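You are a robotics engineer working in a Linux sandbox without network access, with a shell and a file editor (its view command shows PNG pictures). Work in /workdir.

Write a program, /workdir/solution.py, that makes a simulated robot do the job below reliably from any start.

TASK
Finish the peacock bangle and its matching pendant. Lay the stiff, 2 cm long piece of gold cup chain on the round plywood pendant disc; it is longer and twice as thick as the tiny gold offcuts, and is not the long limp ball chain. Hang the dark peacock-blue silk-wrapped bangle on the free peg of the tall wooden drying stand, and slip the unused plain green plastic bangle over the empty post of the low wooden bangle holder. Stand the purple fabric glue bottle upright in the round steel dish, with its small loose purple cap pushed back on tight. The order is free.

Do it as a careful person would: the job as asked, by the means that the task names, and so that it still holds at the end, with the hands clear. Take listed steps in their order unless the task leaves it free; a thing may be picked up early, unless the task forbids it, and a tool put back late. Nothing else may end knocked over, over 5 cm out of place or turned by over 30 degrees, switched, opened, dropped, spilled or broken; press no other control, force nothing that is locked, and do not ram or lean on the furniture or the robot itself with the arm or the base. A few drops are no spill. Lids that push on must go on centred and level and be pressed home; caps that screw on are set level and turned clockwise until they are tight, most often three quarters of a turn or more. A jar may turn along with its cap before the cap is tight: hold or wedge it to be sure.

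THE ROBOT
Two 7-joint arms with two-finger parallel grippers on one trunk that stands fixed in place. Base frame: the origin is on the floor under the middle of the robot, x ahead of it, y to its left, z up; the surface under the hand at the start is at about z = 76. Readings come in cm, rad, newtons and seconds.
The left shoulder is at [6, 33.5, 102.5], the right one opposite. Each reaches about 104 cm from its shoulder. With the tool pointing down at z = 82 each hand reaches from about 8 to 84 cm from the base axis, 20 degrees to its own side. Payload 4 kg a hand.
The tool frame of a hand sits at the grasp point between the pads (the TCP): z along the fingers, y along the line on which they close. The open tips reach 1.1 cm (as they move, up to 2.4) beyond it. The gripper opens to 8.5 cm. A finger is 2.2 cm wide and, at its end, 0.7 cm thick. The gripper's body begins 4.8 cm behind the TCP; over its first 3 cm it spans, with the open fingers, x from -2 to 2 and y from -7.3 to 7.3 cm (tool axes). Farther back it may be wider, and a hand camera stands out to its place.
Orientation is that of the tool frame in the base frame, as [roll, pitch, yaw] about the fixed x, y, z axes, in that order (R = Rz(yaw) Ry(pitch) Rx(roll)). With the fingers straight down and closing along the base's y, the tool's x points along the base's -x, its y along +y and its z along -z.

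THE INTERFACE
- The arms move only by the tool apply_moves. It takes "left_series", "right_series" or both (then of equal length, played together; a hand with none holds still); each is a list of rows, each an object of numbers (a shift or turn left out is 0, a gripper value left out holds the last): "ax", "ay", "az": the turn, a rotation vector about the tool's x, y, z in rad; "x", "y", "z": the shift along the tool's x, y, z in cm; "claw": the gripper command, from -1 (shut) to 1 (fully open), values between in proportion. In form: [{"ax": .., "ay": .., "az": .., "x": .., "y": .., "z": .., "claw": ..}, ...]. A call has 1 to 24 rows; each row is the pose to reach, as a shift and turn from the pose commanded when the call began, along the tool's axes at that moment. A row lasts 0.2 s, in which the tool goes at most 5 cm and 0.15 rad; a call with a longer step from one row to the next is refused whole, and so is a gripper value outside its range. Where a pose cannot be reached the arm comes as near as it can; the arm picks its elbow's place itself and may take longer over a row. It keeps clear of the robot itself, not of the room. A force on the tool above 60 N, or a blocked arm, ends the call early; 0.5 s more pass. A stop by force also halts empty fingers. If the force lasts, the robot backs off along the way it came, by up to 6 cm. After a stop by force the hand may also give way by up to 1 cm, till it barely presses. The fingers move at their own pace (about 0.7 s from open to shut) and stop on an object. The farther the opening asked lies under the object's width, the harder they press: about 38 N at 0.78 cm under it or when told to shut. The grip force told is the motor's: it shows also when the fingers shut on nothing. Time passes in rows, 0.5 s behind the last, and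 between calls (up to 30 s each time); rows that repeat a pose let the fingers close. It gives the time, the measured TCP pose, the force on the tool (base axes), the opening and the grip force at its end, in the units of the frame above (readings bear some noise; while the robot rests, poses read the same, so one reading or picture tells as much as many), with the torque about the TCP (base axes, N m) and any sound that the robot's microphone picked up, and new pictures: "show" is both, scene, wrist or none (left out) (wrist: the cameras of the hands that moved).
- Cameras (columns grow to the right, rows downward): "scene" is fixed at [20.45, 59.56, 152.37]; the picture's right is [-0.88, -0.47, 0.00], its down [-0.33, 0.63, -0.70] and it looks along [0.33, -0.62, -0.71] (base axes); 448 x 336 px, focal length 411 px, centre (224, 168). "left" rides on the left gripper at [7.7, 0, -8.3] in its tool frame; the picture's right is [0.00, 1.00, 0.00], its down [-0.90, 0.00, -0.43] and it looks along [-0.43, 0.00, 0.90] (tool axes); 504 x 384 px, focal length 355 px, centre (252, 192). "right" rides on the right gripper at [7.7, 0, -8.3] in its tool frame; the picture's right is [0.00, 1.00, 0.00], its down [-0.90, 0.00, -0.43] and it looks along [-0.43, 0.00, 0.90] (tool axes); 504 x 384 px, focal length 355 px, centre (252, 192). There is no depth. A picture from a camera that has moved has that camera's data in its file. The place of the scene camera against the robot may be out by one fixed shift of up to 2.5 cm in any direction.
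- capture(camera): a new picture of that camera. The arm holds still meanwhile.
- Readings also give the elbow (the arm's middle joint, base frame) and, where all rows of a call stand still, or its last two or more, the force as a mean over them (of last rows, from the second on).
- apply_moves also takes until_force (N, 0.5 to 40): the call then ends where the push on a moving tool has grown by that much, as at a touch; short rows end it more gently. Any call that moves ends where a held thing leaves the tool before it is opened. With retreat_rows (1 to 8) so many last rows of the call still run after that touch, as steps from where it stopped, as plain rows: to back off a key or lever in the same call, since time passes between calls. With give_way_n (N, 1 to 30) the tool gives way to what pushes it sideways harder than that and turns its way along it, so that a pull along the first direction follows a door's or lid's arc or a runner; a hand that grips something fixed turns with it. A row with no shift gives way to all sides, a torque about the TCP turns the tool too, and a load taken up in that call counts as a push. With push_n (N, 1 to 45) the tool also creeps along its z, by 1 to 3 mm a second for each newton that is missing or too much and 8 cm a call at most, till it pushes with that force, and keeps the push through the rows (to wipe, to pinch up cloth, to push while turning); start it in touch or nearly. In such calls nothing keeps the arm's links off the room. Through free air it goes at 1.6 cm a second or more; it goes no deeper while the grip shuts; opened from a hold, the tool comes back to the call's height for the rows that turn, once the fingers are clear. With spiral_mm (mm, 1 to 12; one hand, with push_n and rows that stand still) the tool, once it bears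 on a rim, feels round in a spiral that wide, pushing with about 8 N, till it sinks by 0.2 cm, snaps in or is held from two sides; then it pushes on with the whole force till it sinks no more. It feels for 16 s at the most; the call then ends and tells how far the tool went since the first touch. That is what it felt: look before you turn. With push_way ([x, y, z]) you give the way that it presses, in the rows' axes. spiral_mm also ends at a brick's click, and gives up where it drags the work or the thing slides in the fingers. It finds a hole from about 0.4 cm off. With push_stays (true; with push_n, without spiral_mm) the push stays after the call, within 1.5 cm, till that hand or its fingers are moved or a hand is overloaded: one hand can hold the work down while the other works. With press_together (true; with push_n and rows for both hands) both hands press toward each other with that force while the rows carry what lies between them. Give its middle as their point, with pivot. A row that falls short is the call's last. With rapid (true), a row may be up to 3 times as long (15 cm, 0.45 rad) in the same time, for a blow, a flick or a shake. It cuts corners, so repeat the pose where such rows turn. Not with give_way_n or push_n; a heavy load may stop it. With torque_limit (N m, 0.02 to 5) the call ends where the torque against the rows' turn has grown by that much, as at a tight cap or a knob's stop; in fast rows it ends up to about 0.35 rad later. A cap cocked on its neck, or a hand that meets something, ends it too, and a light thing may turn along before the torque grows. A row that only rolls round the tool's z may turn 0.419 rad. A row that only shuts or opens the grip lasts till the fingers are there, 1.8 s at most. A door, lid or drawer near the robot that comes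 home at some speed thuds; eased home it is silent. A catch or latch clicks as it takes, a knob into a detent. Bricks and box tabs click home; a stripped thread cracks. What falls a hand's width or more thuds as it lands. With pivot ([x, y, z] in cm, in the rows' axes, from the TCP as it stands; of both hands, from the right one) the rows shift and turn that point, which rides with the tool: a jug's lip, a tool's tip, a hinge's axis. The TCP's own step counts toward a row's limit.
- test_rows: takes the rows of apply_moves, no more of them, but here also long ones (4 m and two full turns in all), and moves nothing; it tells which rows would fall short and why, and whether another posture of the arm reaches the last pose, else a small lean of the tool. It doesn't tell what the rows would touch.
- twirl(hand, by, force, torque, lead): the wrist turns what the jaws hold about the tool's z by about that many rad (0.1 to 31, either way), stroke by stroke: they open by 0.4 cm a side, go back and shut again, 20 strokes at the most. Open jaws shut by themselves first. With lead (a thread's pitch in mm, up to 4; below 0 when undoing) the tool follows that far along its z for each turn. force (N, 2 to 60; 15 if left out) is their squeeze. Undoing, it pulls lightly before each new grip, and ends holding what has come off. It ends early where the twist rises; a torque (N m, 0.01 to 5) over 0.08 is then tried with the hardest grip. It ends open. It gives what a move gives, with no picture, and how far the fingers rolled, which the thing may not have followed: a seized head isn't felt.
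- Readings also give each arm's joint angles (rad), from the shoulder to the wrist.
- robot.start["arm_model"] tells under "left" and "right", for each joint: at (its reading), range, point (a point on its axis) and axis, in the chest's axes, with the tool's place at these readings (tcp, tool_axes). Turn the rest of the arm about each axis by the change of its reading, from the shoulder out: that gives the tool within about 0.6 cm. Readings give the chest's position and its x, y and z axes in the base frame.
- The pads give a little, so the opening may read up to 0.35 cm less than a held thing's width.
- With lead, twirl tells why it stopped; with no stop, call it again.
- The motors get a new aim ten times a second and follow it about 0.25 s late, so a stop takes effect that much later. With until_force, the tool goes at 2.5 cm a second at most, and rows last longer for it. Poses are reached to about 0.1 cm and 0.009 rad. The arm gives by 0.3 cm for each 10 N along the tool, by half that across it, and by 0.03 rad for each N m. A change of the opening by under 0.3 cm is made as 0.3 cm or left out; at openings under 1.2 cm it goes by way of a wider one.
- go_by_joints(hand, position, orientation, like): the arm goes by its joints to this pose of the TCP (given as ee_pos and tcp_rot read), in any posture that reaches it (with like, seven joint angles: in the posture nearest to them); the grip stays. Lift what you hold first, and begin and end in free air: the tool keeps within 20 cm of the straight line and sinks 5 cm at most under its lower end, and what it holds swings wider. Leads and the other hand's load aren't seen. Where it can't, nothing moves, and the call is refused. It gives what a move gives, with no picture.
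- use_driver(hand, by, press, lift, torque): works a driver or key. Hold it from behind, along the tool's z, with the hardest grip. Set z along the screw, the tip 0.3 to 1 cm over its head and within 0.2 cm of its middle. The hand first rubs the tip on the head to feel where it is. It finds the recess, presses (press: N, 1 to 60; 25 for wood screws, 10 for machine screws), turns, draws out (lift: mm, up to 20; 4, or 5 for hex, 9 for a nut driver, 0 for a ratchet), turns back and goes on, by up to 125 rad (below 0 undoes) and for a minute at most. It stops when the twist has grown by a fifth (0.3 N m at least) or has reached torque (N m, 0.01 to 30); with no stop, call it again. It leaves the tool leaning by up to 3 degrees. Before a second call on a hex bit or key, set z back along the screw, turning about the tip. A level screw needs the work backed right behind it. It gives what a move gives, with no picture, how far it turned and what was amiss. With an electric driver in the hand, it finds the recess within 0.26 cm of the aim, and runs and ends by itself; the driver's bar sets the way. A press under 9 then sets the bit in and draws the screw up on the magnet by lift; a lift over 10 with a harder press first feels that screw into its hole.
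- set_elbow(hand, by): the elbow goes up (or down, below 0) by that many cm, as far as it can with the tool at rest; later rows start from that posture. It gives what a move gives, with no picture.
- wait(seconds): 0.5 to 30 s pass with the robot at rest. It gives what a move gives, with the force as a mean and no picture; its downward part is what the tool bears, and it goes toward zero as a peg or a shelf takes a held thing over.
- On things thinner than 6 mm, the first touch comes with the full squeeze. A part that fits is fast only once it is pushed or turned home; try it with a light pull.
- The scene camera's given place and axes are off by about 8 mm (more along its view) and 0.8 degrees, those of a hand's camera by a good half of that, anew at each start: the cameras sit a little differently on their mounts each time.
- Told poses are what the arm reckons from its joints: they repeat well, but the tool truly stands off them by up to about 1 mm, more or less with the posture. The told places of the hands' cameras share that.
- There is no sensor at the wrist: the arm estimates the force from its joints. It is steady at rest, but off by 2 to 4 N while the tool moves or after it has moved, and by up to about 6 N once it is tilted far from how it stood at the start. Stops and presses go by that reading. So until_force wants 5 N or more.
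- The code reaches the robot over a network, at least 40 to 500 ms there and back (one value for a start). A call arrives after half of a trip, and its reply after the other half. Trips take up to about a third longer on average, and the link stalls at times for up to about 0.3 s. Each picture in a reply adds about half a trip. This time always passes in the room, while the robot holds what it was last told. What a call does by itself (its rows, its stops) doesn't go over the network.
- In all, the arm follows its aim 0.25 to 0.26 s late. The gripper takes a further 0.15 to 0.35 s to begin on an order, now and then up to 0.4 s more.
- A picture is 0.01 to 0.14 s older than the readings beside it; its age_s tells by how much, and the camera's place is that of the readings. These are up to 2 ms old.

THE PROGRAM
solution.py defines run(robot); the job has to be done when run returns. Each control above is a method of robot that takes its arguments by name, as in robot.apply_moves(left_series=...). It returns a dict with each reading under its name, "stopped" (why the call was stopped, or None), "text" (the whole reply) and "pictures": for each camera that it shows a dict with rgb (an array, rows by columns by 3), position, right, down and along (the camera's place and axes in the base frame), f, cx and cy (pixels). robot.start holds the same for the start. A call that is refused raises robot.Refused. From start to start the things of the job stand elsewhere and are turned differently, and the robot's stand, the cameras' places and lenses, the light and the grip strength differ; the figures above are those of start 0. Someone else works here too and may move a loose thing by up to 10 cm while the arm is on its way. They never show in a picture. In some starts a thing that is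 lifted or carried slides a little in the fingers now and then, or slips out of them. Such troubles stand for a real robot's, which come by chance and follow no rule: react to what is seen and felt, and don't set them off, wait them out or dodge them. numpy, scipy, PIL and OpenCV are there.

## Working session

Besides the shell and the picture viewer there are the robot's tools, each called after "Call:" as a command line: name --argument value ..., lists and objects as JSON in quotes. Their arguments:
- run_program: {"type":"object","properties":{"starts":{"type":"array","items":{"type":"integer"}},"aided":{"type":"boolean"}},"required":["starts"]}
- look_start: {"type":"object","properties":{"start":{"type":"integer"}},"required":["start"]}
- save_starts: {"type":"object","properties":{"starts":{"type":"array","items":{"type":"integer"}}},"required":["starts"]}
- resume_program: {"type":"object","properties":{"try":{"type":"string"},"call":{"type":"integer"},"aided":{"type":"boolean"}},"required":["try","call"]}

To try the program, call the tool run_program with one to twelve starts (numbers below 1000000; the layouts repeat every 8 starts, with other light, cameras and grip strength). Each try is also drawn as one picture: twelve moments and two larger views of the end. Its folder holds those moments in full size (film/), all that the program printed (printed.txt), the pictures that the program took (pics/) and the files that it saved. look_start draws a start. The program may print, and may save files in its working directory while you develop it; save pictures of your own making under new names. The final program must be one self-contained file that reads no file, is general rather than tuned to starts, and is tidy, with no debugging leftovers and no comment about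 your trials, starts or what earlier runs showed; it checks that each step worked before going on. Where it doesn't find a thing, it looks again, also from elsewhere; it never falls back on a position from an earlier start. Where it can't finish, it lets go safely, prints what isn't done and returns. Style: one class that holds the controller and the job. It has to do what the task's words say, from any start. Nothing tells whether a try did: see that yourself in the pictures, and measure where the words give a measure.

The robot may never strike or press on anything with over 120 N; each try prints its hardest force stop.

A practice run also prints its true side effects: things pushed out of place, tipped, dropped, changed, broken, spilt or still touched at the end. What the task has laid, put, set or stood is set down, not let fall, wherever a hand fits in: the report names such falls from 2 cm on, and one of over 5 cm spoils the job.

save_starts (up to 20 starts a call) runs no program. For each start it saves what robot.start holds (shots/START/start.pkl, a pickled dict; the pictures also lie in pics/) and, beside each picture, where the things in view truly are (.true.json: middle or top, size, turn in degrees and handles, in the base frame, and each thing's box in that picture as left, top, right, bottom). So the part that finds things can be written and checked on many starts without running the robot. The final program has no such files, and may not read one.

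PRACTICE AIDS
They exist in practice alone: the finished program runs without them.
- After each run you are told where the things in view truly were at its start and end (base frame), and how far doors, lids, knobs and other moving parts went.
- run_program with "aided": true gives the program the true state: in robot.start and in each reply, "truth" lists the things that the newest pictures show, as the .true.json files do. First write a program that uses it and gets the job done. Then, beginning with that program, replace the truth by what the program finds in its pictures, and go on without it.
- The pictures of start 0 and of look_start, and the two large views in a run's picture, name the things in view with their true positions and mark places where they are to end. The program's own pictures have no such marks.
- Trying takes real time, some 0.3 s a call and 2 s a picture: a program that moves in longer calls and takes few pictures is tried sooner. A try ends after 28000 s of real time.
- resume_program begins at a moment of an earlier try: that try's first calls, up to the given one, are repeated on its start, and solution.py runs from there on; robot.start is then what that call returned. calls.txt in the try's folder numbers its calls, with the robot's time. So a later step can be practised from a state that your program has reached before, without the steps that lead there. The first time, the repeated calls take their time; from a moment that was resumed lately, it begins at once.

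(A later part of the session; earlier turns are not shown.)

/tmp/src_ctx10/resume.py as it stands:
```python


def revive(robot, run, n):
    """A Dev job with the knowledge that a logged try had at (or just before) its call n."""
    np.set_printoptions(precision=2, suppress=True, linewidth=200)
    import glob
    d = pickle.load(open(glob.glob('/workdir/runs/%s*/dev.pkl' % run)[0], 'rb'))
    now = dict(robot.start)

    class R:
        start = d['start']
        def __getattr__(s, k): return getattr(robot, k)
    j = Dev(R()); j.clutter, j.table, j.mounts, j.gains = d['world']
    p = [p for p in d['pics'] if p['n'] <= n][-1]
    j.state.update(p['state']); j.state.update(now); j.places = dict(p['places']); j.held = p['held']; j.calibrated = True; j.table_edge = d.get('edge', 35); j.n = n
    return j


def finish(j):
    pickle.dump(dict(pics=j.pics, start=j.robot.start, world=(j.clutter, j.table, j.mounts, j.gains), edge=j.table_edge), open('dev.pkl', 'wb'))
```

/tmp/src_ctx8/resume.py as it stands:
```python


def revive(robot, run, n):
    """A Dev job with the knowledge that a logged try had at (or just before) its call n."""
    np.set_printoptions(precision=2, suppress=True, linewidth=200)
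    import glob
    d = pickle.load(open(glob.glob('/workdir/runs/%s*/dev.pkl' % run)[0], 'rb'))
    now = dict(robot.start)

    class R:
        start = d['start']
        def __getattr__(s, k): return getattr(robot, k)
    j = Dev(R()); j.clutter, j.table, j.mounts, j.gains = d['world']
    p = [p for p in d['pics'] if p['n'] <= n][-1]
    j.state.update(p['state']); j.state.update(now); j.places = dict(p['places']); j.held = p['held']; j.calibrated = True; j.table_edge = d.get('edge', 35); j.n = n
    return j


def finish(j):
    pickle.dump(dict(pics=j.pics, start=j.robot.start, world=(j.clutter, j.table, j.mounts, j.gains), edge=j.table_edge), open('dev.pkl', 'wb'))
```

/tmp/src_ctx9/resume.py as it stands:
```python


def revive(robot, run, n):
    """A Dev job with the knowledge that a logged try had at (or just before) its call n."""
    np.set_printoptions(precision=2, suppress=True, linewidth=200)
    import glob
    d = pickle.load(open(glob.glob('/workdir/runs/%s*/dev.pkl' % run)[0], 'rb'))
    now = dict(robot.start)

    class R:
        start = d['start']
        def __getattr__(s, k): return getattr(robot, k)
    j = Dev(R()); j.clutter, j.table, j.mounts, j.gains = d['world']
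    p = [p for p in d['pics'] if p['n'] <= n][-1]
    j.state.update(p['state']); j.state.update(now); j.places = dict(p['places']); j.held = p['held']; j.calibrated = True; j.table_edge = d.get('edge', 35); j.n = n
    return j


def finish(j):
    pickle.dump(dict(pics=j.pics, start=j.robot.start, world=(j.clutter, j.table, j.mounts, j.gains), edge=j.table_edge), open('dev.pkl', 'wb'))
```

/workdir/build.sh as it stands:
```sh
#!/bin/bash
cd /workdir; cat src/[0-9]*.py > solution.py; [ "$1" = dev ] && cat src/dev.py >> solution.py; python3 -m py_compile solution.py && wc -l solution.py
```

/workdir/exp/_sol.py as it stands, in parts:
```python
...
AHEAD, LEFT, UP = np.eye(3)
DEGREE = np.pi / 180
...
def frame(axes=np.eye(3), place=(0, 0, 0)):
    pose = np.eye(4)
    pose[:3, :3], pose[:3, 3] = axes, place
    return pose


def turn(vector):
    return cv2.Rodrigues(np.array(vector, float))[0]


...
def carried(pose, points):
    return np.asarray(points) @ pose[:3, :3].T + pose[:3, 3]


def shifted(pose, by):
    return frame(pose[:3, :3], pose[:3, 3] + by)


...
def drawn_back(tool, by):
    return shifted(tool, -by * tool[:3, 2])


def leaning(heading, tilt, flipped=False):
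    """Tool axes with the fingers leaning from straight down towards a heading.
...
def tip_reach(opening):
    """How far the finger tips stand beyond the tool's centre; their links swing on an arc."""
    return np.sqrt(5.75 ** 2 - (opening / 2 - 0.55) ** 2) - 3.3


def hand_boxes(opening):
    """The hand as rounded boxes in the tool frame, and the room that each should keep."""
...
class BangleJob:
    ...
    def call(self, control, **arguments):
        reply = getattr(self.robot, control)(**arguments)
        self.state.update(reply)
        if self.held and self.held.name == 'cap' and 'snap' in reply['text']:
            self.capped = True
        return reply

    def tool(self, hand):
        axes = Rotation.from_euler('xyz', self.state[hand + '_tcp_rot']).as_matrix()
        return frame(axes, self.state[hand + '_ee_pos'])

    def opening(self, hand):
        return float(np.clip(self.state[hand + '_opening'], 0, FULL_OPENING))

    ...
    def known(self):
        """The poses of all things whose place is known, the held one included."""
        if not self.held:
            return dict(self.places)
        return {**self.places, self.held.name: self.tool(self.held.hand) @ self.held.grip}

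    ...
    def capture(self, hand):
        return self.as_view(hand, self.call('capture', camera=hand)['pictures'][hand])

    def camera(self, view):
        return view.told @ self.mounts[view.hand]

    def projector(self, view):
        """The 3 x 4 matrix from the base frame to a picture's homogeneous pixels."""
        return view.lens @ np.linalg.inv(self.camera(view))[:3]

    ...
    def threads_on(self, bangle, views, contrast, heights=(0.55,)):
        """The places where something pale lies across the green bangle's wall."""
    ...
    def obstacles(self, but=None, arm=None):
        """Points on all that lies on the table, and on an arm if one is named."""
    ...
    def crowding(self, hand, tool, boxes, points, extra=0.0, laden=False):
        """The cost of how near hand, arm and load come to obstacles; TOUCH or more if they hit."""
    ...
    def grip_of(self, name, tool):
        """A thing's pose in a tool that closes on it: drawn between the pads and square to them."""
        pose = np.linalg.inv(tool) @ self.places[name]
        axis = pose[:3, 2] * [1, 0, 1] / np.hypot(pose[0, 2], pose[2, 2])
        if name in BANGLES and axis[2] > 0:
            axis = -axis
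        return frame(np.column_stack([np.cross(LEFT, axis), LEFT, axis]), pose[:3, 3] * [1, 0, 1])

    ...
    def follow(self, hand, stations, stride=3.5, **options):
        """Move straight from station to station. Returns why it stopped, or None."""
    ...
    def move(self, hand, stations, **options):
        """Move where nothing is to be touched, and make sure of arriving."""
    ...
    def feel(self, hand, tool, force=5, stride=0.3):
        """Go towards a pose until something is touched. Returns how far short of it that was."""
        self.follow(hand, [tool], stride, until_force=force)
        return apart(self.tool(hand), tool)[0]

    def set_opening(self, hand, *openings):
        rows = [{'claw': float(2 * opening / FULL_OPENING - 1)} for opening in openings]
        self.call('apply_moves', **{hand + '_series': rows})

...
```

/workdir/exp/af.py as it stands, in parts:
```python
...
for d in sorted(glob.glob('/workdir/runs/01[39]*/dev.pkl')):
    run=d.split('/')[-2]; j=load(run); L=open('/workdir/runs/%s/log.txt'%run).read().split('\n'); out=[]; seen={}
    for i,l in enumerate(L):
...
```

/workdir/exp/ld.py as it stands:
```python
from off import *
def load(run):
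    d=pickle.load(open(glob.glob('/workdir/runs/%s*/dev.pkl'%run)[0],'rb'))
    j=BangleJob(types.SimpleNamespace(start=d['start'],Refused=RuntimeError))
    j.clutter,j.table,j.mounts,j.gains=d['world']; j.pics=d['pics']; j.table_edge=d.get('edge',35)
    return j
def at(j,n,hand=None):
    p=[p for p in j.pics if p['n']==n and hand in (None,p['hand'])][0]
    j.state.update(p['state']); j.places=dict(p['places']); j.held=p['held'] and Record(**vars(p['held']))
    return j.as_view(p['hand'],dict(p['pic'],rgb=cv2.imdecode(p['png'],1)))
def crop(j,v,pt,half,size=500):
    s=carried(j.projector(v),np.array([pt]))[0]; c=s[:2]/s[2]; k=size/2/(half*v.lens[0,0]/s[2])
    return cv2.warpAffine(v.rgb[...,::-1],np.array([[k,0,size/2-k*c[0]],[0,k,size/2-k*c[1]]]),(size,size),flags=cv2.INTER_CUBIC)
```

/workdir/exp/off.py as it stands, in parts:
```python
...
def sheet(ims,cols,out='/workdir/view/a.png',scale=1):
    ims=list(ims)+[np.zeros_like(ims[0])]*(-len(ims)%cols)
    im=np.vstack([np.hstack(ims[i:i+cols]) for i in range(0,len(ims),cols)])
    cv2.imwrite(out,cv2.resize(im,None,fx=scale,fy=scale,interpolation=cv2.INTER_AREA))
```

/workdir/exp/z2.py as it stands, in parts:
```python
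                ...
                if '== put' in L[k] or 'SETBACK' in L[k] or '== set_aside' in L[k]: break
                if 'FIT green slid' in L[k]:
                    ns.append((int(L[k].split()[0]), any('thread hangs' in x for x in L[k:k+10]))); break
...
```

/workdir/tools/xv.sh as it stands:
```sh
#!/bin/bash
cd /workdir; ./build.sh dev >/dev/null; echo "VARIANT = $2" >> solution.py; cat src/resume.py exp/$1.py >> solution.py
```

View /workdir/view/a.png

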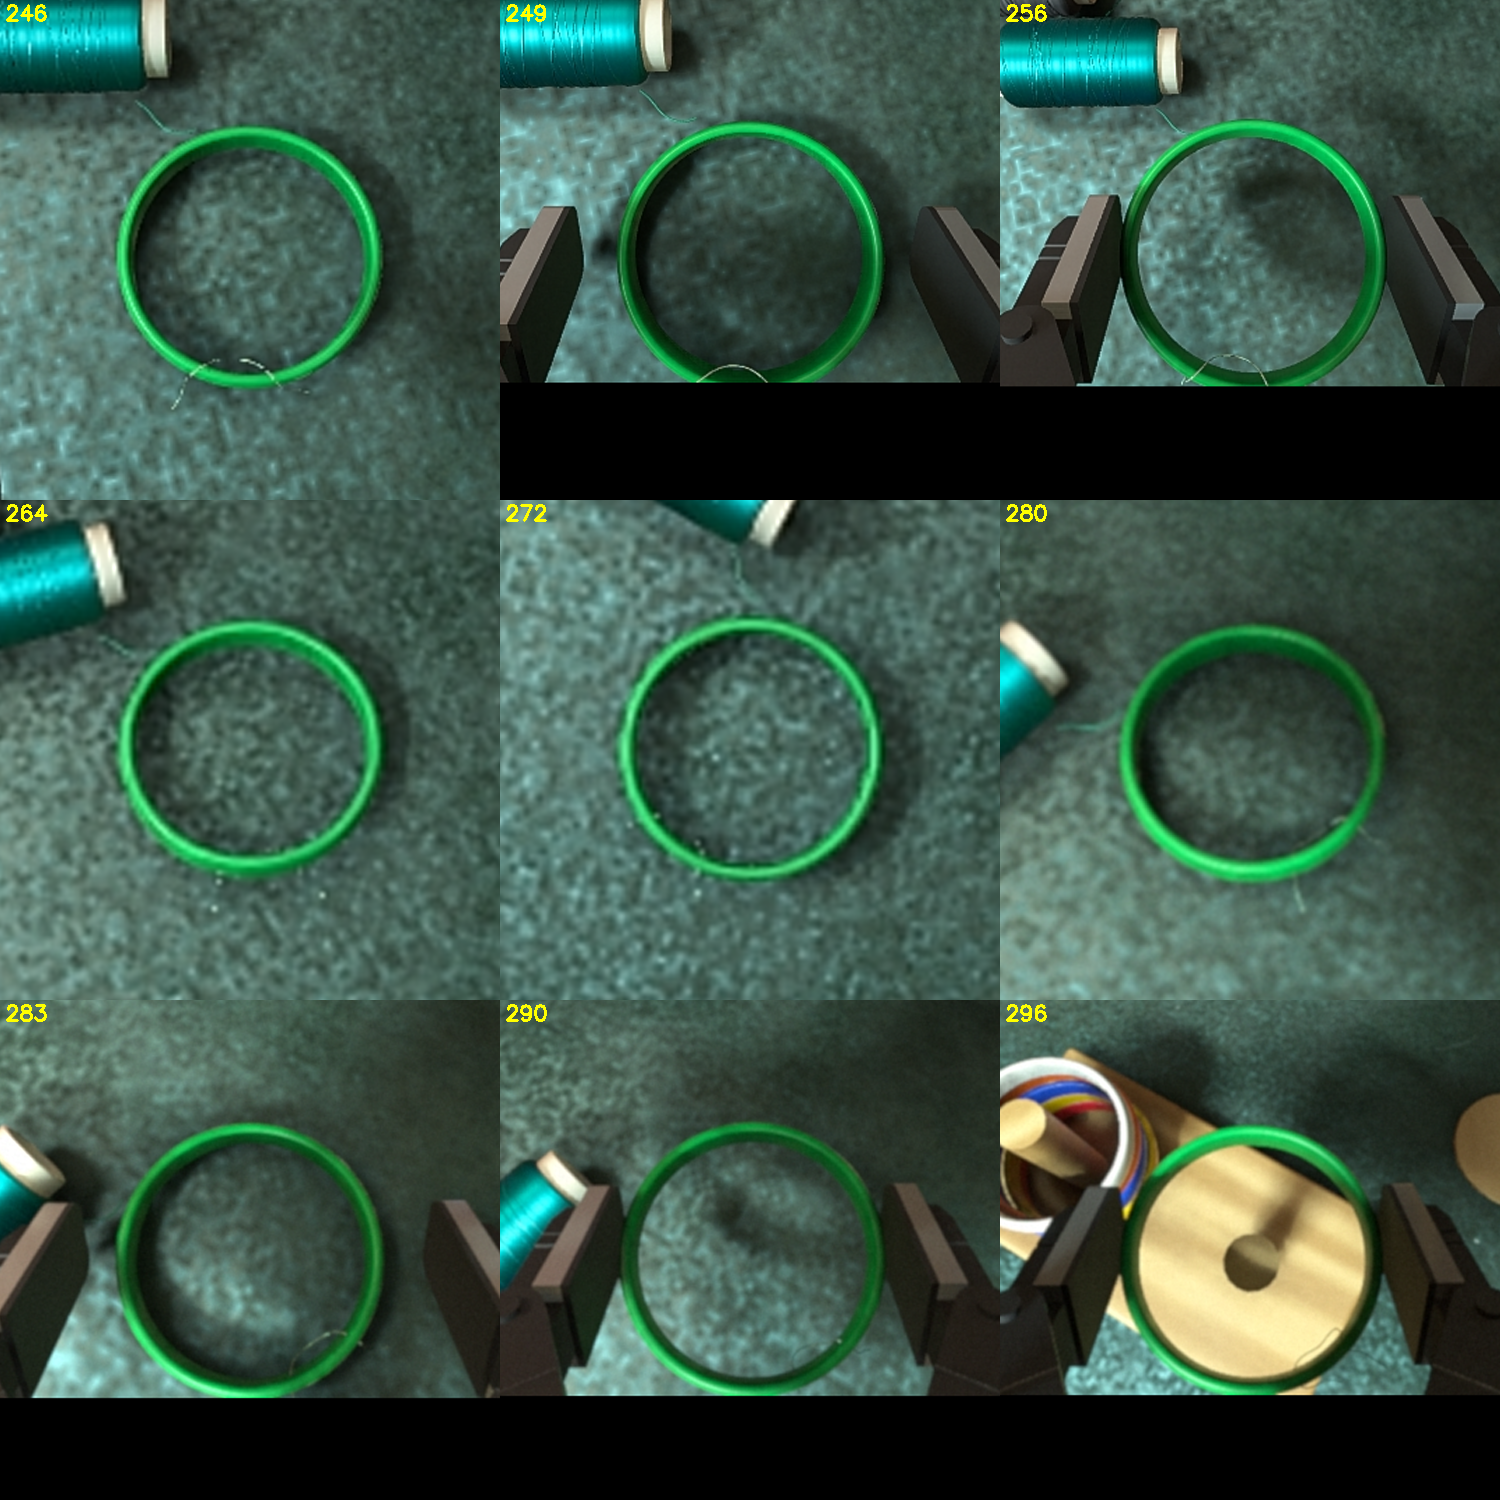

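```bash
cd /workdir; for d in runs/0[3-6]?_start*; do [ -f $d/log.txt ] || continue; awk -v n=$(basename $d) '/== shed_threads/ && !done {s=prev; getline; e=$0; done=1} /thread hangs/{h++} {if($3==".") prev=$0} END{ if(done){gsub(/\[ */,"[",s); gsub(/\[ */,"[",e); split(s,a," "); split(e,b," "); print n, a[4], a[6],a[7],a[8],a[9],a[10],a[11], "->", b[6],b[7],b[8],b[9],b[10],b[11], "alarms", h+0} else print n,"noshed"}' $d/log.txt; done | grep -v noshed | sed 's/ \]/]/g' | cut -c1-140; grep -l "wisp" runs/*/*.txt 2>/dev/null | head
```

```text
030_start32 r [73.39 -10.42 78.44] hd-15 t35 w6.80 -> [71.44 -9.9 82.15] hd-15 t84 w6.80 alarms 0
030_start33 r [73.32 -0.26 78.35] hd-15 t35 w6.85 -> [71.52 0.22 82.1] hd-15 t84 alarms 0
030_start34 r [78.55 -5.33 78.45] hd-15 t35 w6.84 -> [76.61 -4.83 82.15] hd-15 t84 w6.84 alarms 0
030_start35 r [73.41 -5.42 78.37] hd-14 t35 w6.79 -> [71.52 -4.9 82.12] hd-15 t84 w6.79 alarms 0
030_start36 r [68.37 -5.25 78.45] hd-15 t35 w6.79 -> [66.48 -4.73 82.14] hd-15 t84 w6.79 alarms 0
030_start37 r [78.33 -0.38 78.38] hd-15 t35 w6.84 -> [76.53 0.13 82.09] hd-15 t84 w6.84 alarms 0
030_start38 r [78.55 -10.28 78.46] hd-14 t35 w6.85 -> [76.7 -9.75 82.09] hd-15 t84 w6.81 alarms 0
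030_start39 r [68.39 -5.25 78.45] hd-15 t35 w6.78 -> [66.51 -4.81 82.1] hd-15 t84 alarms 0
036_start40 r [73.25 -10.47 78.16] hd-15 t35 w6.83 -> [71.53 -9.92 81.99] hd-15 t84 w6.83 alarms 0
036_start41 r [73.22 -0.41 78.2] hd-15 t35 -> [71.59 0.1 81.97] hd-15 t84 w6.84 alarms 0
036_start42 r [90.54 -15.15 79.63] hd46 t59 w6.80 -> [90.52 -15.23 86.67] hd46 t74 w6.80 alarms 0
036_start43 r [73.27 -5.44 78.2] hd0 t35 -> [71.4 -5.41 81.98] hd0 t84 w6.85 alarms 0
036_start44 r [68.26 -5.49 78.3] hd-15 t35 -> [66.54 -5.02 81.92] hd-15 t84 w6.80 alarms 1
036_start45 r [78.41 -0.3 78.24] hd-15 t35 w6.84 -> [76.69 0.14 81.98] hd-15 t84 w6.84 alarms 0
036_start46 r [78.4 -10.36 78.2] hd-15 t35 -> [76.75 -9.88 82.02] hd-15 t84 w6.83 alarms 0
036_start47 r [68.33 -5.29 78.23] hd-14 t35 w6.85 -> [66.56 -4.75 81.9] hd-15 t84 alarms 0
037_start40 r [73.29 -10.36 78.23] hd-15 t35 w6.83 -> [71.59 -9.86 81.92] hd-15 t84 w6.83 alarms 0
037_start43 r [73.25 -5.46 78.18] hd0 t35 w6.85 -> [71.33 -5.44 81.95] hd-0 t84 w6.85 alarms 0
038_start40 r [73.29 -10.39 78.15] hd-15 t35 w6.83 -> [71.64 -9.93 81.94] hd-15 t84 w6.83 alarms 0
038_start43 r [73.29 -5.41 78.08] hd-15 t35 w6.85 -> [71.65 -4.97 81.95] hd-15 t84 w6.85 alarms 0
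042_start41 r [73.28 -0.43 78.24] hd-15 t35 w6.84 -> [71.54 0.09 81.89] hd-15 t84 w6.84 alarms 0
042_start42 r [78.31 -5.19 78.08] hd-15 t35 w6.84 -> [76.71 -4.79 82.3] hd-15 t84 alarms 0
042_start45 r [78.43 -0.28 78.18] hd-15 t35 w6.84 -> [76.77 0.21 82.] hd-15 t84 alarms 0
042_start48 r [73.46 -10.23 78.1] hd-15 t35 -> [71.75 -9.76 81.9] hd-15 t84 alarms 0
042_start49 r [73.38 -0.29 78.21] hd-15 t35 w6.83 -> [71.55 0.21 81.92] hd-15 t84 w6.83 alarms 0
042_start50 r [78.38 -5.27 78.27] hd-15 t35 w6.81 -> [76.61 -4.79 82.04] hd-15 t84 w6.77 alarms 0
042_start51 r [73.48 -5.39 78.19] hd0 t35 w6.83 -> [71.71 -5.36 82.05] hd-0 t84 w6.83 alarms 0
042_start52 r [68.19 -5.37 78.28] hd-15 t35 w6.81 -> [66.45 -4.97 81.98] hd-15 t84 w6.81 alarms 0
043_start49 r [73.31 -0.24 78.13] hd-15 t35 w6.83 -> [71.57 0.24 81.98] hd-15 t84 w6.83 alarms 0
043_start50 r [78.48 -5.24 78.29] hd-15 t35 w6.85 -> [76.62 -4.8 82.07] hd-15 t84 w6.85 alarms 0
043_start52 r [68.21 -5.32 78.25] hd-15 t35 w6.84 -> [66.49 -4.94 81.9] hd-15 t84 alarms 0
043_start53 r [78.34 -0.36 78.13] hd-15 t35 w6.84 -> [76.66 0.11 81.96] hd-15 t84 w6.84 alarms 0
052_start54 r [78.27 -10.34 78.17] hd-14 t35 w6.83 -> [76.53 -9.79 81.97] hd-15 t84 w6.83 alarms 0
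052_start55 r [68.21 -5.35 78.19] hd-16 t35 w6.79 -> [66.55 -4.88 81.97] hd-15 t84 w6.79 alarms 0
052_start56 r [73.34 -10.19 78.07] hd-16 t35 w6.83 -> [71.72 -9.73 81.84] hd-15 t84 w6.83 alarms 0
052_start57 r [73.19 -0.28 78.11] hd0 t35 w6.85 -> [71.36 -0.29 81.86] hd0 t84 w6.85 alarms 0
052_start58 r [78.31 -5.35 78.14] hd-15 t35 w6.84 -> [76.58 -4.84 81.89] hd-15 t84 w6.84 alarms 0
052_start59 r [73.46 -5.29 78.2] hd-15 t35 -> [71.74 -4.81 81.9] hd-15 t84 alarms 1
052_start60 r [68.26 -5.35 78.13] hd-15 t35 w6.83 -> [66.61 -4.91 81.93] hd-15 t84 w6.83 alarms 0
052_start61 l [79.92 -9.57 78.22] hd-75 t43 w6.75 -> [79.74 -8.44 81.93] hd-75 t84 w0.00 alarms 0
057_start62 r [78.48 -10.28 78.15] hd-15 t34 w6.83 -> [76.78 -9.8 81.97] hd-15 t84 w6.83 alarms 0
057_start64 r [73.42 -10.28 78.19] hd-14 t35 w6.83 -> [71.68 -9.75 81.94] hd-14 t84 w6.83 alarms 0
057_start65 r [73.3 -0.26 78.1] hd-15 t35 -> [71.59 0.12 81.76] hd-15 t84 w6.85 alarms 0
057_start66 r [78.48 -5.35 78.16] hd-15 t35 w6.84 -> [76.75 -4.87 81.95] hd-15 t84 w6.84 alarms 0
057_start68 r [68.39 -5.22 78.22] hd-15 t35 w6.84 -> [66.67 -4.74 81.9] hd-15 t84 alarms 3
057_start69 r [78.31 -0.27 78.24] hd-15 t36 w6.83 -> [76.63 0.24 81.97] hd-15 t84 w6.83 alarms 0
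060_start70 r [78.38 -10.41 78.32] hd-15 t35 w6.83 -> [76.64 -9.97 81.96] hd-15 t84 w6.83 alarms 0
060_start71 r [68.24 -5.14 78.06] hd-15 t35 w6.84 -> [66.56 -4.71 81.79] hd-15 t84 w6.84 alarms 0
060_start72 r [73.21 -10.41 78.14] hd-15 t35 w6.85 -> [71.5 -9.95 81.79] hd-15 t84 w6.85 alarms 1
060_start73 r [73.29 -0.28 78.16] hd0 t35 w6.85 -> [71.55 -0.31 82.03] hd0 t84 w6.85 alarms 0
060_start74 r [78.39 -5.29 78.32] hd-15 t35 w6.83 -> [76.63 -4.82 81.9] hd-15 t84 alarms 0
060_start75 r [73.38 -5.39 78.2] hd-15 t35 -> [71.71 -4.91 81.84] hd-15 t84 w6.78 alarms 0
060_start76 r [68.28 -5.36 78.09] hd-15 t35 w6.83 -> [66.61 -4.9 81.91] hd-15 t83 w6.83 alarms 0
060_start77 r [86.42 -12.45 78.13] hd59 t43 w6.75 -> [86.31 -12.61 84.35] hd60 t68 w6.75 alarms 0
```

```bash
cd /workdir; cat > exp/p6.py <<'E'
from ld import *
j=load('060_start72'); V=[at(j,n) for n in (246,249)]
c=np.array([73.5,-10.45]); print(j.table,[j.camera(v)[:3,3] for v in V])
rows=[]
def ortho(v,h,cell=0.0125):
    plane=np.array([[0,-cell,c[0]-1.2],[-cell,0,c[1]+3.2],[0,0,j.table+h],[0,0,1]])
    return cv2.warpPerspective(v.rgb[...,0],j.projector(v)@plane,(380,320),flags=cv2.INTER_CUBIC|cv2.WARP_INVERSE_MAP)
ims=[]
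for h in (0.4,0.8,1.0,1.2,1.4,1.6,1.9,2.2):
    a,b=[ortho(v,h) for v in V]
    im=np.clip(np.dstack([b,b,a])*1.6,0,255).astype(np.uint8); cv2.putText(im,str(h),(5,20),0,0.7,(0,255,255),2); ims.append(im)
sheet(ims,4)
E
cd exp; python3 p6.py
```

```text
75.90328281859394 [array([70.17, -8.95, 97.16]), array([ 75.02, -10.19,  89.74])]
```

View /workdir/view/a.png

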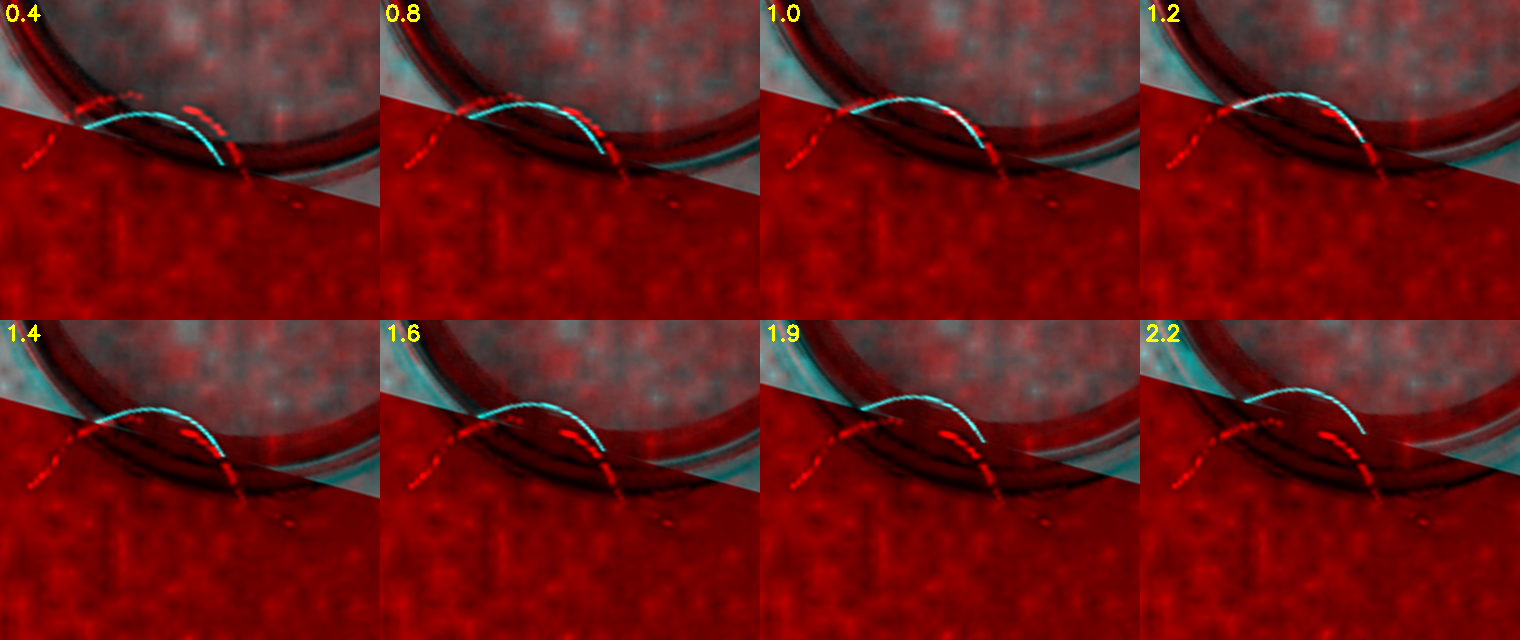

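```bash
cd /workdir; cat > exp/x16.py <<'E'


def run(robot):
    RUN, N, LIKE, MODE = VARIANT
    j = revive(robot, RUN, LIKE); j.n = N; j.capped = True
    hand = 'right'; ims = []
    P0 = j.places['green']
    j.held = Record(name='green', hand=hand, grip=j.grip_of('green', j.tool(hand)), spot=None, tries=0, match=.78)
    del j.places['green']
    spot = P0[:3, 3] + np.array([-3.05, 0.9, 0.55]); j.threads = spot[None]
    def snap(tag):
        v = j.capture(hand); im = cv2.resize(v.rgb[264:, 162:342, ::-1], None, fx=2.1, fy=2.1, interpolation=cv2.INTER_CUBIC)
        im = np.clip(im * 1.5, 0, 255).astype(np.uint8)
        P = j.known()['green']; s = carried(j.tool(hand), in_tool)
        cv2.putText(im, '%s t%.0f z%.1f' % (tag, np.degrees(np.arccos(np.clip(abs(P[2, 2]), 0, 1))), s[2] - j.table), (5, 20), 0, 0.6, (0, 255, 255), 2); ims.append(im)
    level = j.tool(hand); in_tool = carried(np.linalg.inv(level), spot)
    points, boxes = j.obstacles(), hand_boxes(j.opening(hand))
    away = (P0[:3, 3] - spot) * [1, 1, 0]; away /= np.linalg.norm(away)
    def station(angle, shift=0.0, least=0.5, roll=0.0):
        axes = level[:3, :3] @ turn(LEFT * np.copysign(angle * DEGREE, level[2, 0])) @ turn(UP * roll * DEGREE)
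        poses = [frame(axes, spot + shift * away + rise * UP - axes @ in_tool) for rise in np.arange(least, 14, 0.5)]
        costs = [0.2 * i + j.crowding(hand, pose, boxes, points, laden=True) for i, pose in enumerate(poses)]
        return poses[np.argmin(costs)]
    try:
        snap('0')
        for k, st in enumerate(MODE):
            if st == 'w': j.call('wait', seconds=2)
            else: j.follow(hand, [station(*st)], stride=0.7)
            snap(str(k + 1))
    finally:
        ims += [np.zeros_like(ims[0])] * (-len(ims) % 4)
        cv2.imwrite('/workdir/view/a.png' if os.access('/workdir/view', os.W_OK) else 'a.png', np.vstack([np.hstack(ims[i:i + 4]) for i in range(0, len(ims), 4)]))
E
tools/xv.sh x16 "('060_start72',251,249,[(0,),(10,),(20,),(30,),(39,),(49,),'w',(30,),(10,),(0,0,2),(0,0,3)])"
```

```text
(no output)
```

Call:
resume_program --try "runs/060_start72" --call 251

```text
start 72: the program ran to its end; ended at 501 s after 23 calls; force stops 0; side effects: bangle green is still touched; picture: runs/061_start72/film.png
truly, at the start (base frame, cm): gold cup chain middle [38.6, -6.3, 76.2], turned -48.0 degrees; plywood pendant disc middle [38.7, 14.1, 76.1], turned 116.0 degrees; peacock silk bangle middle [75.1, 9.2, 76.6], turned -90.0 degrees; drying peg top [50.0, -35.5, 92.7], turned -90.0 degrees; plastic bangle middle [73.5, -10.4, 76.6], turned -90.0 degrees; front bangle post top [47.4, 26.0, 77.4], turned -90.0 degrees; fabric glue bottle middle [68.2, -4.7, 77.9], turned 94.0 degrees; steel dish middle [91.0, -20.3, 77.6], turned 58.0 degrees; beaded silk bangle middle [48.2, -24.5, 89.7], turned -90.0 degrees; beaded silk bangle middle [50.6, -24.5, 89.7], turned -90.0 degrees; beaded silk bangle middle [53.0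, -24.5, 89.7], turned -90.0 degrees; plastic bangle middle [56.5, 26.1, 82.9], turned -18.0 degrees; plastic bangle middle [56.7, 25.8, 81.7], turned -36.0 degrees; glue cap middle [52.0, -4.0, 77.5], turned -90.0 degrees; plastic bangle middle [56.6, 26.0, 80.5], turned -54.0 degrees; plastic bangle middle [56.4, 25.8, 79.3], turned -72.0 degrees
truly, at the end (base frame, cm): gold cup chain middle [38.6, -6.3, 76.2], turned -48.0 degrees; plywood pendant disc middle [38.7, 14.1, 76.1], turned 116.0 degrees; peacock silk bangle middle [75.1, 9.2, 76.6], turned -90.0 degrees; drying peg top [50.0, -35.5, 92.7], turned -90.0 degrees; plastic bangle middle [73.6, -10.5, 79.6], turned -90.0 degrees; front bangle post top [47.4, 26.0, 77.4], turned -90.0 degrees; fabric glue bottle middle [91.2, -20.8, 84.0], turned -59.0 degrees; steel dish middle [91.0, -20.3, 77.6], turned 58.0 degrees; thread wisp middle [70.7, -9.3, 79.7]; thread scrap middle [77.8, -9.2, 76.0]; silk thread spool middle [80.3, -7.0, 77.4], turned 166.0 degrees; teal thread end middle [83.7, -8.7, 76.1]; silk thread spool middle [84.0, -4.9, 77.4], turned 165.0 degrees; silver thread end middle [79.2, 0.3, 76.0]; tweezers middle [68.5, -24.4, 76.4], turned -2.0 degrees; gold ball chain middle [72.3, 5.1, 76.1]
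truly, parts that move: glue gun trigger turns from 0 (shut) to 22 (open) degrees: -0 at the start, -0 to -0 on the way, -0 at the end; tweezer leg turns from 0 (shut) to 5 (open) degrees: -0 at the start, -0 to -0 on the way, -0 at the end
```

```bash
cd /workdir; ls -la view/a.png runs/061_start72/
```

```text
-rw-r--r-- 1 agent agent 1639205 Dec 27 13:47 view/a.png

runs/061_start72/:
total 1776
drwxr-xr-x   5 agent agent    4096 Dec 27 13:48 .
drwxr-xr-x 128 agent agent    4096 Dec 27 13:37 ..
-rw-r--r--   1 agent agent    5988 Jan  1  1970 calls.txt
drwxr-xr-x   2 agent agent    4096 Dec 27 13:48 film
-rw-r--r--   1 agent agent 1685407 Jan  1  1970 film.png
drwxr-xr-x   2 agent agent    4096 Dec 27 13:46 fits
-rw-r--r--   1 agent agent    1222 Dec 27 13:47 log.txt
drwxr-xr-x   2 agent agent    4096 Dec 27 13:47 pics
-rw-r--r--   1 agent agent       0 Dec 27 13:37 printed.txt
-rw-r--r--   1 agent agent   96188 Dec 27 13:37 solution.py
```

View /workdir/view/a.png

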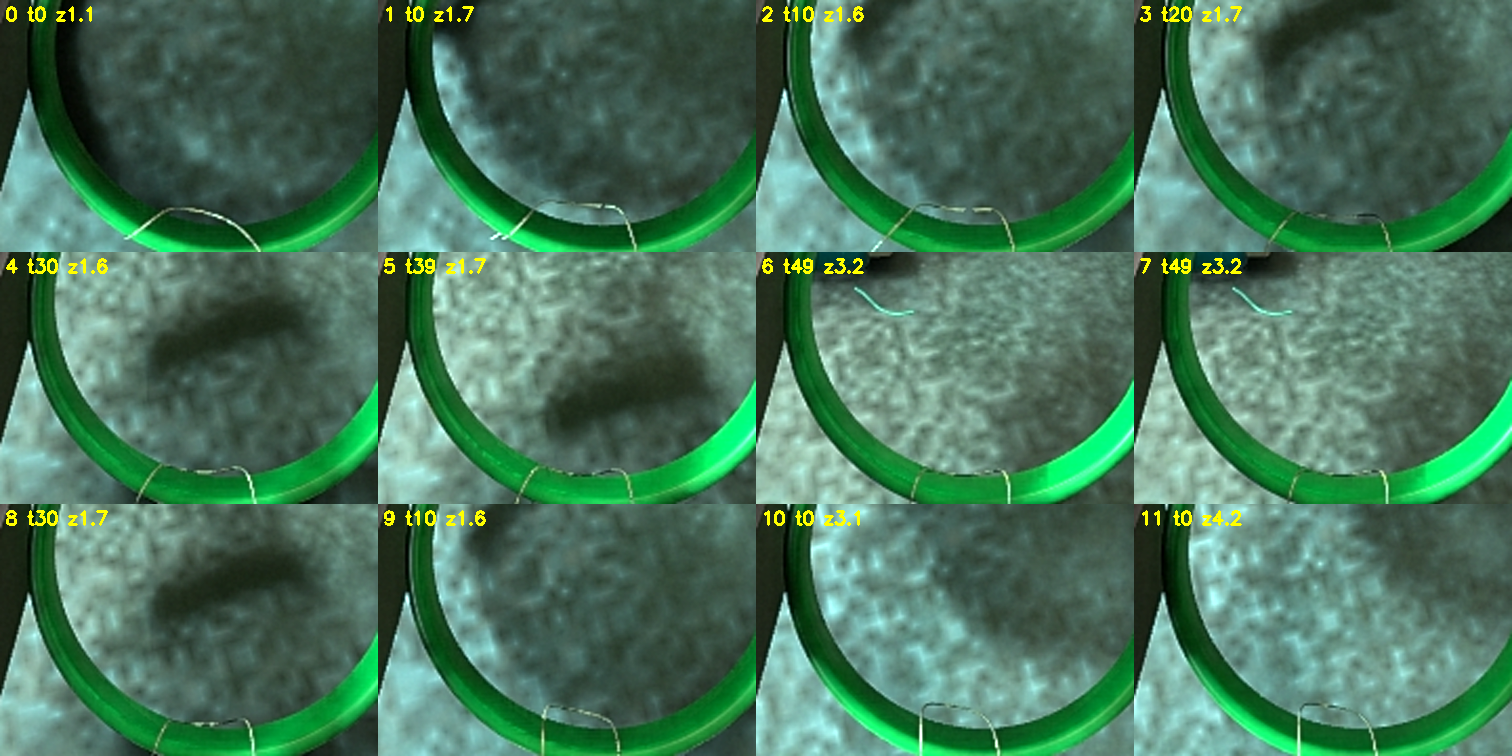

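```bash
cd /workdir; tools/xv.sh x16 "('060_start72',251,249,['w',(8,0.1,0.05),(16,0.3,0.05),(24,0.6,0),(32,1.0,-0.1),(39,1.6,-0.1),(39,2.4,-0.1),(49,2.4),'w',(20,2,2),(0,1,3)])"
```

```text
(no output)
```

Call:
resume_program --try "runs/060_start72" --call 251

```text
start 72: the program ran to its end; ended at 502 s after 23 calls; force stops 0; side effects: bangle green is still touched; picture: runs/062_start72/film.png
truly, at the start (base frame, cm): gold cup chain middle [38.6, -6.3, 76.2], turned -48.0 degrees; plywood pendant disc middle [38.7, 14.1, 76.1], turned 116.0 degrees; peacock silk bangle middle [75.1, 9.2, 76.6], turned -90.0 degrees; drying peg top [50.0, -35.5, 92.7], turned -90.0 degrees; plastic bangle middle [73.5, -10.4, 76.6], turned -90.0 degrees; front bangle post top [47.4, 26.0, 77.4], turned -90.0 degrees; fabric glue bottle middle [68.2, -4.7, 77.9], turned 94.0 degrees; steel dish middle [91.0, -20.3, 77.6], turned 58.0 degrees; beaded silk bangle middle [48.2, -24.5, 89.7], turned -90.0 degrees; beaded silk bangle middle [50.6, -24.5, 89.7], turned -90.0 degrees; beaded silk bangle middle [53.0, -24.5, 89.7], turned -90.0 degrees; plastic bangle middle [56.5, 26.1, 82.9], turned -18.0 degrees; plastic bangle middle [56.7, 25.8, 81.7], turned -36.0 degrees; glue cap middle [52.0, -4.0, 77.5], turned -90.0 degrees; plastic bangle middle [56.6, 26.0, 80.5], turned -54.0 degrees; plastic bangle middle [56.4, 25.8, 79.3], turned -72.0 degrees
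truly, at the end (base frame, cm): plywood pendant disc middle [38.7, 14.1, 76.1], turned 116.0 degrees; peacock silk bangle middle [75.1, 9.2, 76.6], turned -90.0 degrees; drying peg top [50.0, -35.5, 92.7], turned -90.0 degrees; plastic bangle middle [74.5, -10.8, 79.6], turned -90.0 degrees; front bangle post top [47.4, 26.0, 77.4], turned -90.0 degrees; fabric glue bottle middle [91.2, -20.8, 84.0], turned -59.0 degrees; steel dish middle [91.0, -20.3, 77.6], turned 58.0 degrees; thread wisp middle [72.0, -9.1, 78.8]; thread scrap middle [77.8, -9.2, 76.0]; silk thread spool middle [80.3, -7.0, 77.4], turned 166.0 degrees; teal thread end middle [83.7, -8.7, 76.1]; silk thread spool middle [84.0, -4.9, 77.4], turned 165.0 degrees; silver thread end middle [79.2, 0.3, 76.0]; gold ball chain middle [72.3, 5.1, 76.1]; glue cap middle [91.2, -20.8, 90.3], turned -60.0 degrees; stone tray middle [68.5, -37.5, 76.7], turned -90.0 degrees
truly, parts that move: tweezer leg turns from 0 (shut) to 5 (open) degrees: -0 at the start, -0 to -0 on the way, -0 at the end
```

View /workdir/view/a.png

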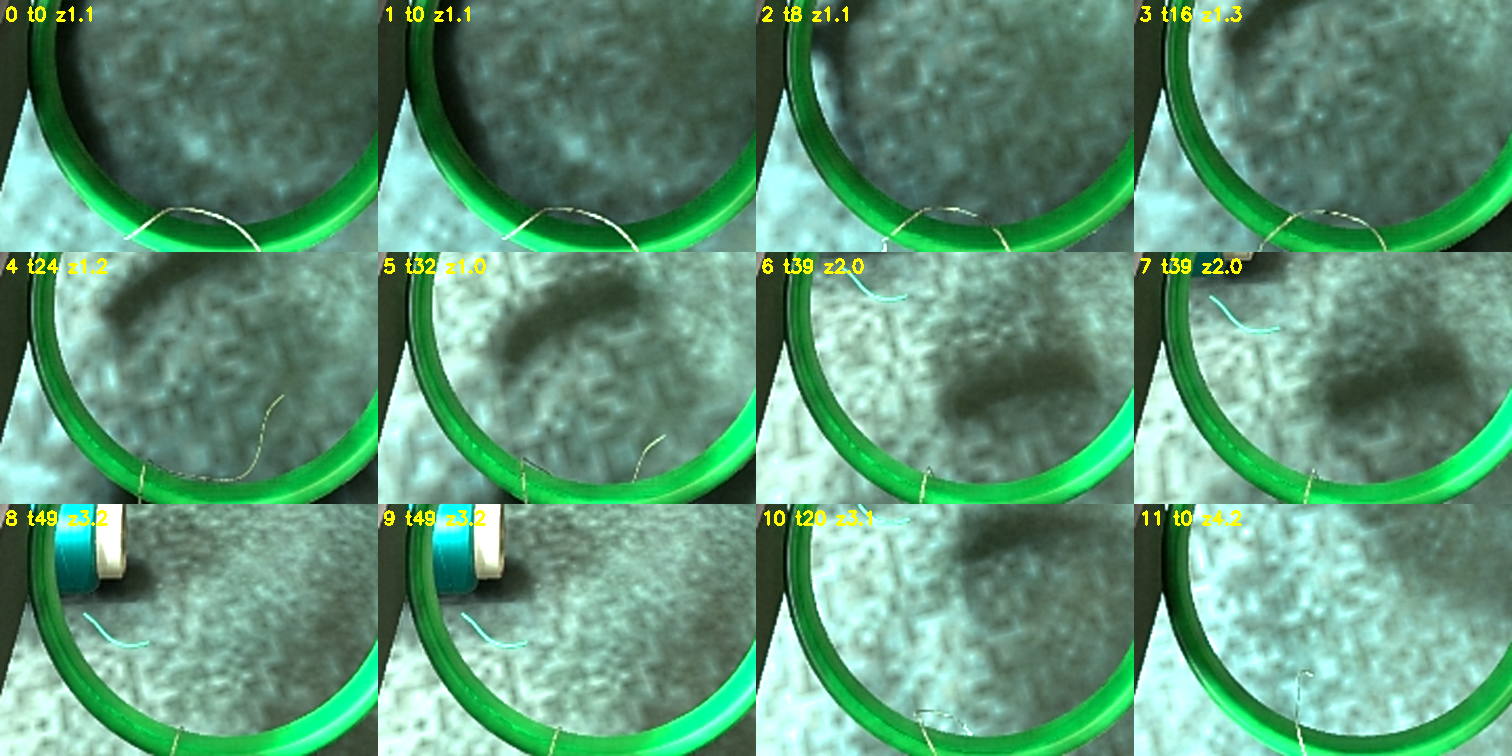

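```bash
cd /workdir; cat > exp/p7.py <<'E'
from ld import *
import re
ims=[]
for run in ['036_start44','052_start59','052_start60','057_start68','060_start72','060_start70','060_start71','060_start73','060_start74','060_start75','060_start76','057_start62','057_start64','057_start65','057_start66','057_start69','052_start54','052_start55','052_start56','052_start57']:
    L=open('/workdir/runs/%s/log.txt'%run).read().split('\n')
    i=[k for k,l in enumerate(L) if '== shed_threads' in l][0]
    n=[int(l.split()[0]) for l in L[:i] if 'FIT green' in l][-1]
    j=load(run); v=at(j,n); P=j.places['green']; c=P[:3,3]; cell=0.012
    plane=np.array([[0,-cell,c[0]-1.4],[-cell,0,c[1]+2.6],[0,0,j.table+1.1],[0,0,1]])
    im=cv2.warpPerspective(v.rgb[...,::-1],j.projector(v)@plane,(300,200),flags=cv2.INTER_CUBIC|cv2.WARP_INVERSE_MAP)
    im=np.clip(im*1.5,0,255).astype(np.uint8); cv2.putText(im,run[-2:],(5,20),0,0.7,(0,255,255),2); ims.append(im)
sheet(ims,5)
E
cd exp; python3 p7.py
```

```text
(no output)
```

View /workdir/view/a.png

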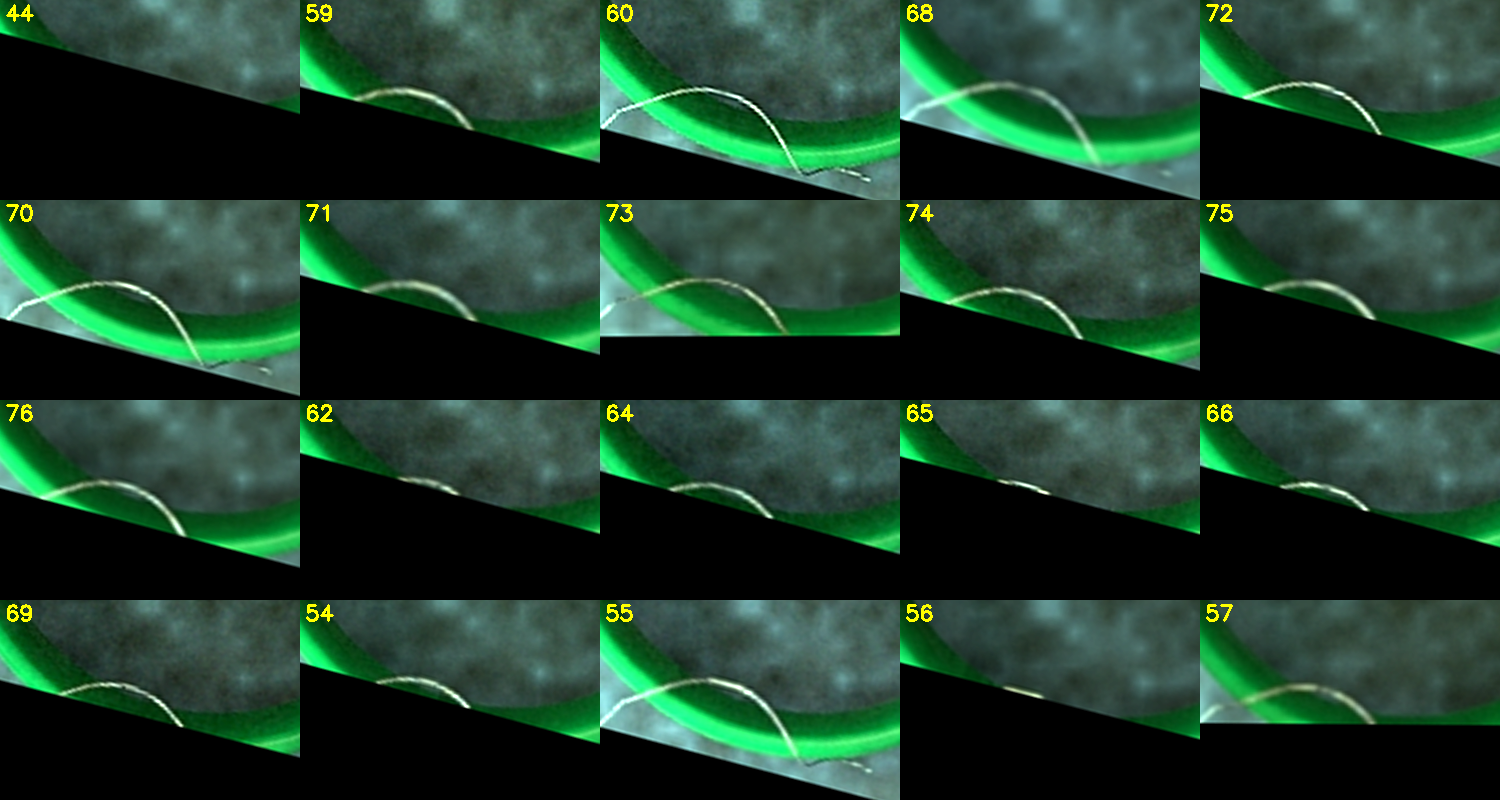

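```bash
cd /workdir; cat > exp/x17.py <<'E'


def run(robot):
    RUN, N, LIKE, ANGLE, GAP, OPEN, TILT = VARIANT
    j = revive(robot, RUN, LIKE); j.n = N; j.capped = True
    hand = 'right'; ims = []
    P0 = j.places['green']; c = P0[:3, 3]
    def snap(tag, pt=None):
        v = j.capture(hand); s = carried(j.projector(v), np.array([spot if pt is None else pt]))[0]; p = s[:2] / s[2]; k = 190 / (4.5 * v.lens[0, 0] / s[2])
        im = cv2.warpAffine(v.rgb[..., ::-1], np.array([[k, 0, 190 - k * p[0]], [0, k, 190 - k * p[1]]]), (380, 380), flags=cv2.INTER_CUBIC)
        im = np.clip(im * 1.6, 0, 255).astype(np.uint8)
        cv2.putText(im, '%s w%.2f' % (tag, j.opening(hand)), (5, 20), 0, 0.6, (0, 255, 255), 2); ims.append(im)
    out = turn(UP * ANGLE * DEGREE)[:, 0]
    spot = c + 3.45 * out
    try:
        j.set_opening(hand, 7.1, 7.4, 8.3); j.move(hand, [drawn_back(j.tool(hand), 6)], stride=2); snap('before')
        axes = leaning((ANGLE - 180) * DEGREE, TILT * DEGREE)
        tool = frame(axes, [*(c + (3.45 + GAP + 1.1) * out)[:2], j.table + tip_reach(0) + 0.2])
        j.set_opening(hand, OPEN)
        j.move(hand, [shifted(tool, 4 * UP)]); snap('over')
        j.feel(hand, tool); snap('down')
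        j.set_opening(hand, 0); snap('shut')
        j.move(hand, [shifted(tool, 1.5 * UP + 0.5 * out)], stride=0.7); snap('up')
        j.move(hand, [shifted(tool, 1.5 * UP + 2.5 * out), shifted(tool, 0.2 * UP + 2.5 * out)], stride=0.7); snap('out')
        j.set_opening(hand, OPEN); j.call('wait', seconds=1); snap('open')
        j.move(hand, [shifted(tool, 6 * UP + 1.0 * out)]); snap('away')
    finally:
        ims += [np.zeros_like(ims[0])] * (-len(ims) % 4)
        cv2.imwrite('/workdir/view/a.png', np.vstack([np.hstack(ims[i:i + 4]) for i in range(0, len(ims), 4)]))
E
cd exp; python3 - <<'E'
from ld import *
j=load('060_start72'); v=at(j,246); P=j.places['green']
t=j.threads_on(P,[v],0.1); print(np.degrees(np.arctan2(*(t-P[:3,3]).T[1::-1])))
E
cd ..; tools/xv.sh x17 "('060_start72',251,249,160,0.15,4.5,0)"
```

```text
[142.5 144.  171.  172.5 174. ]
```

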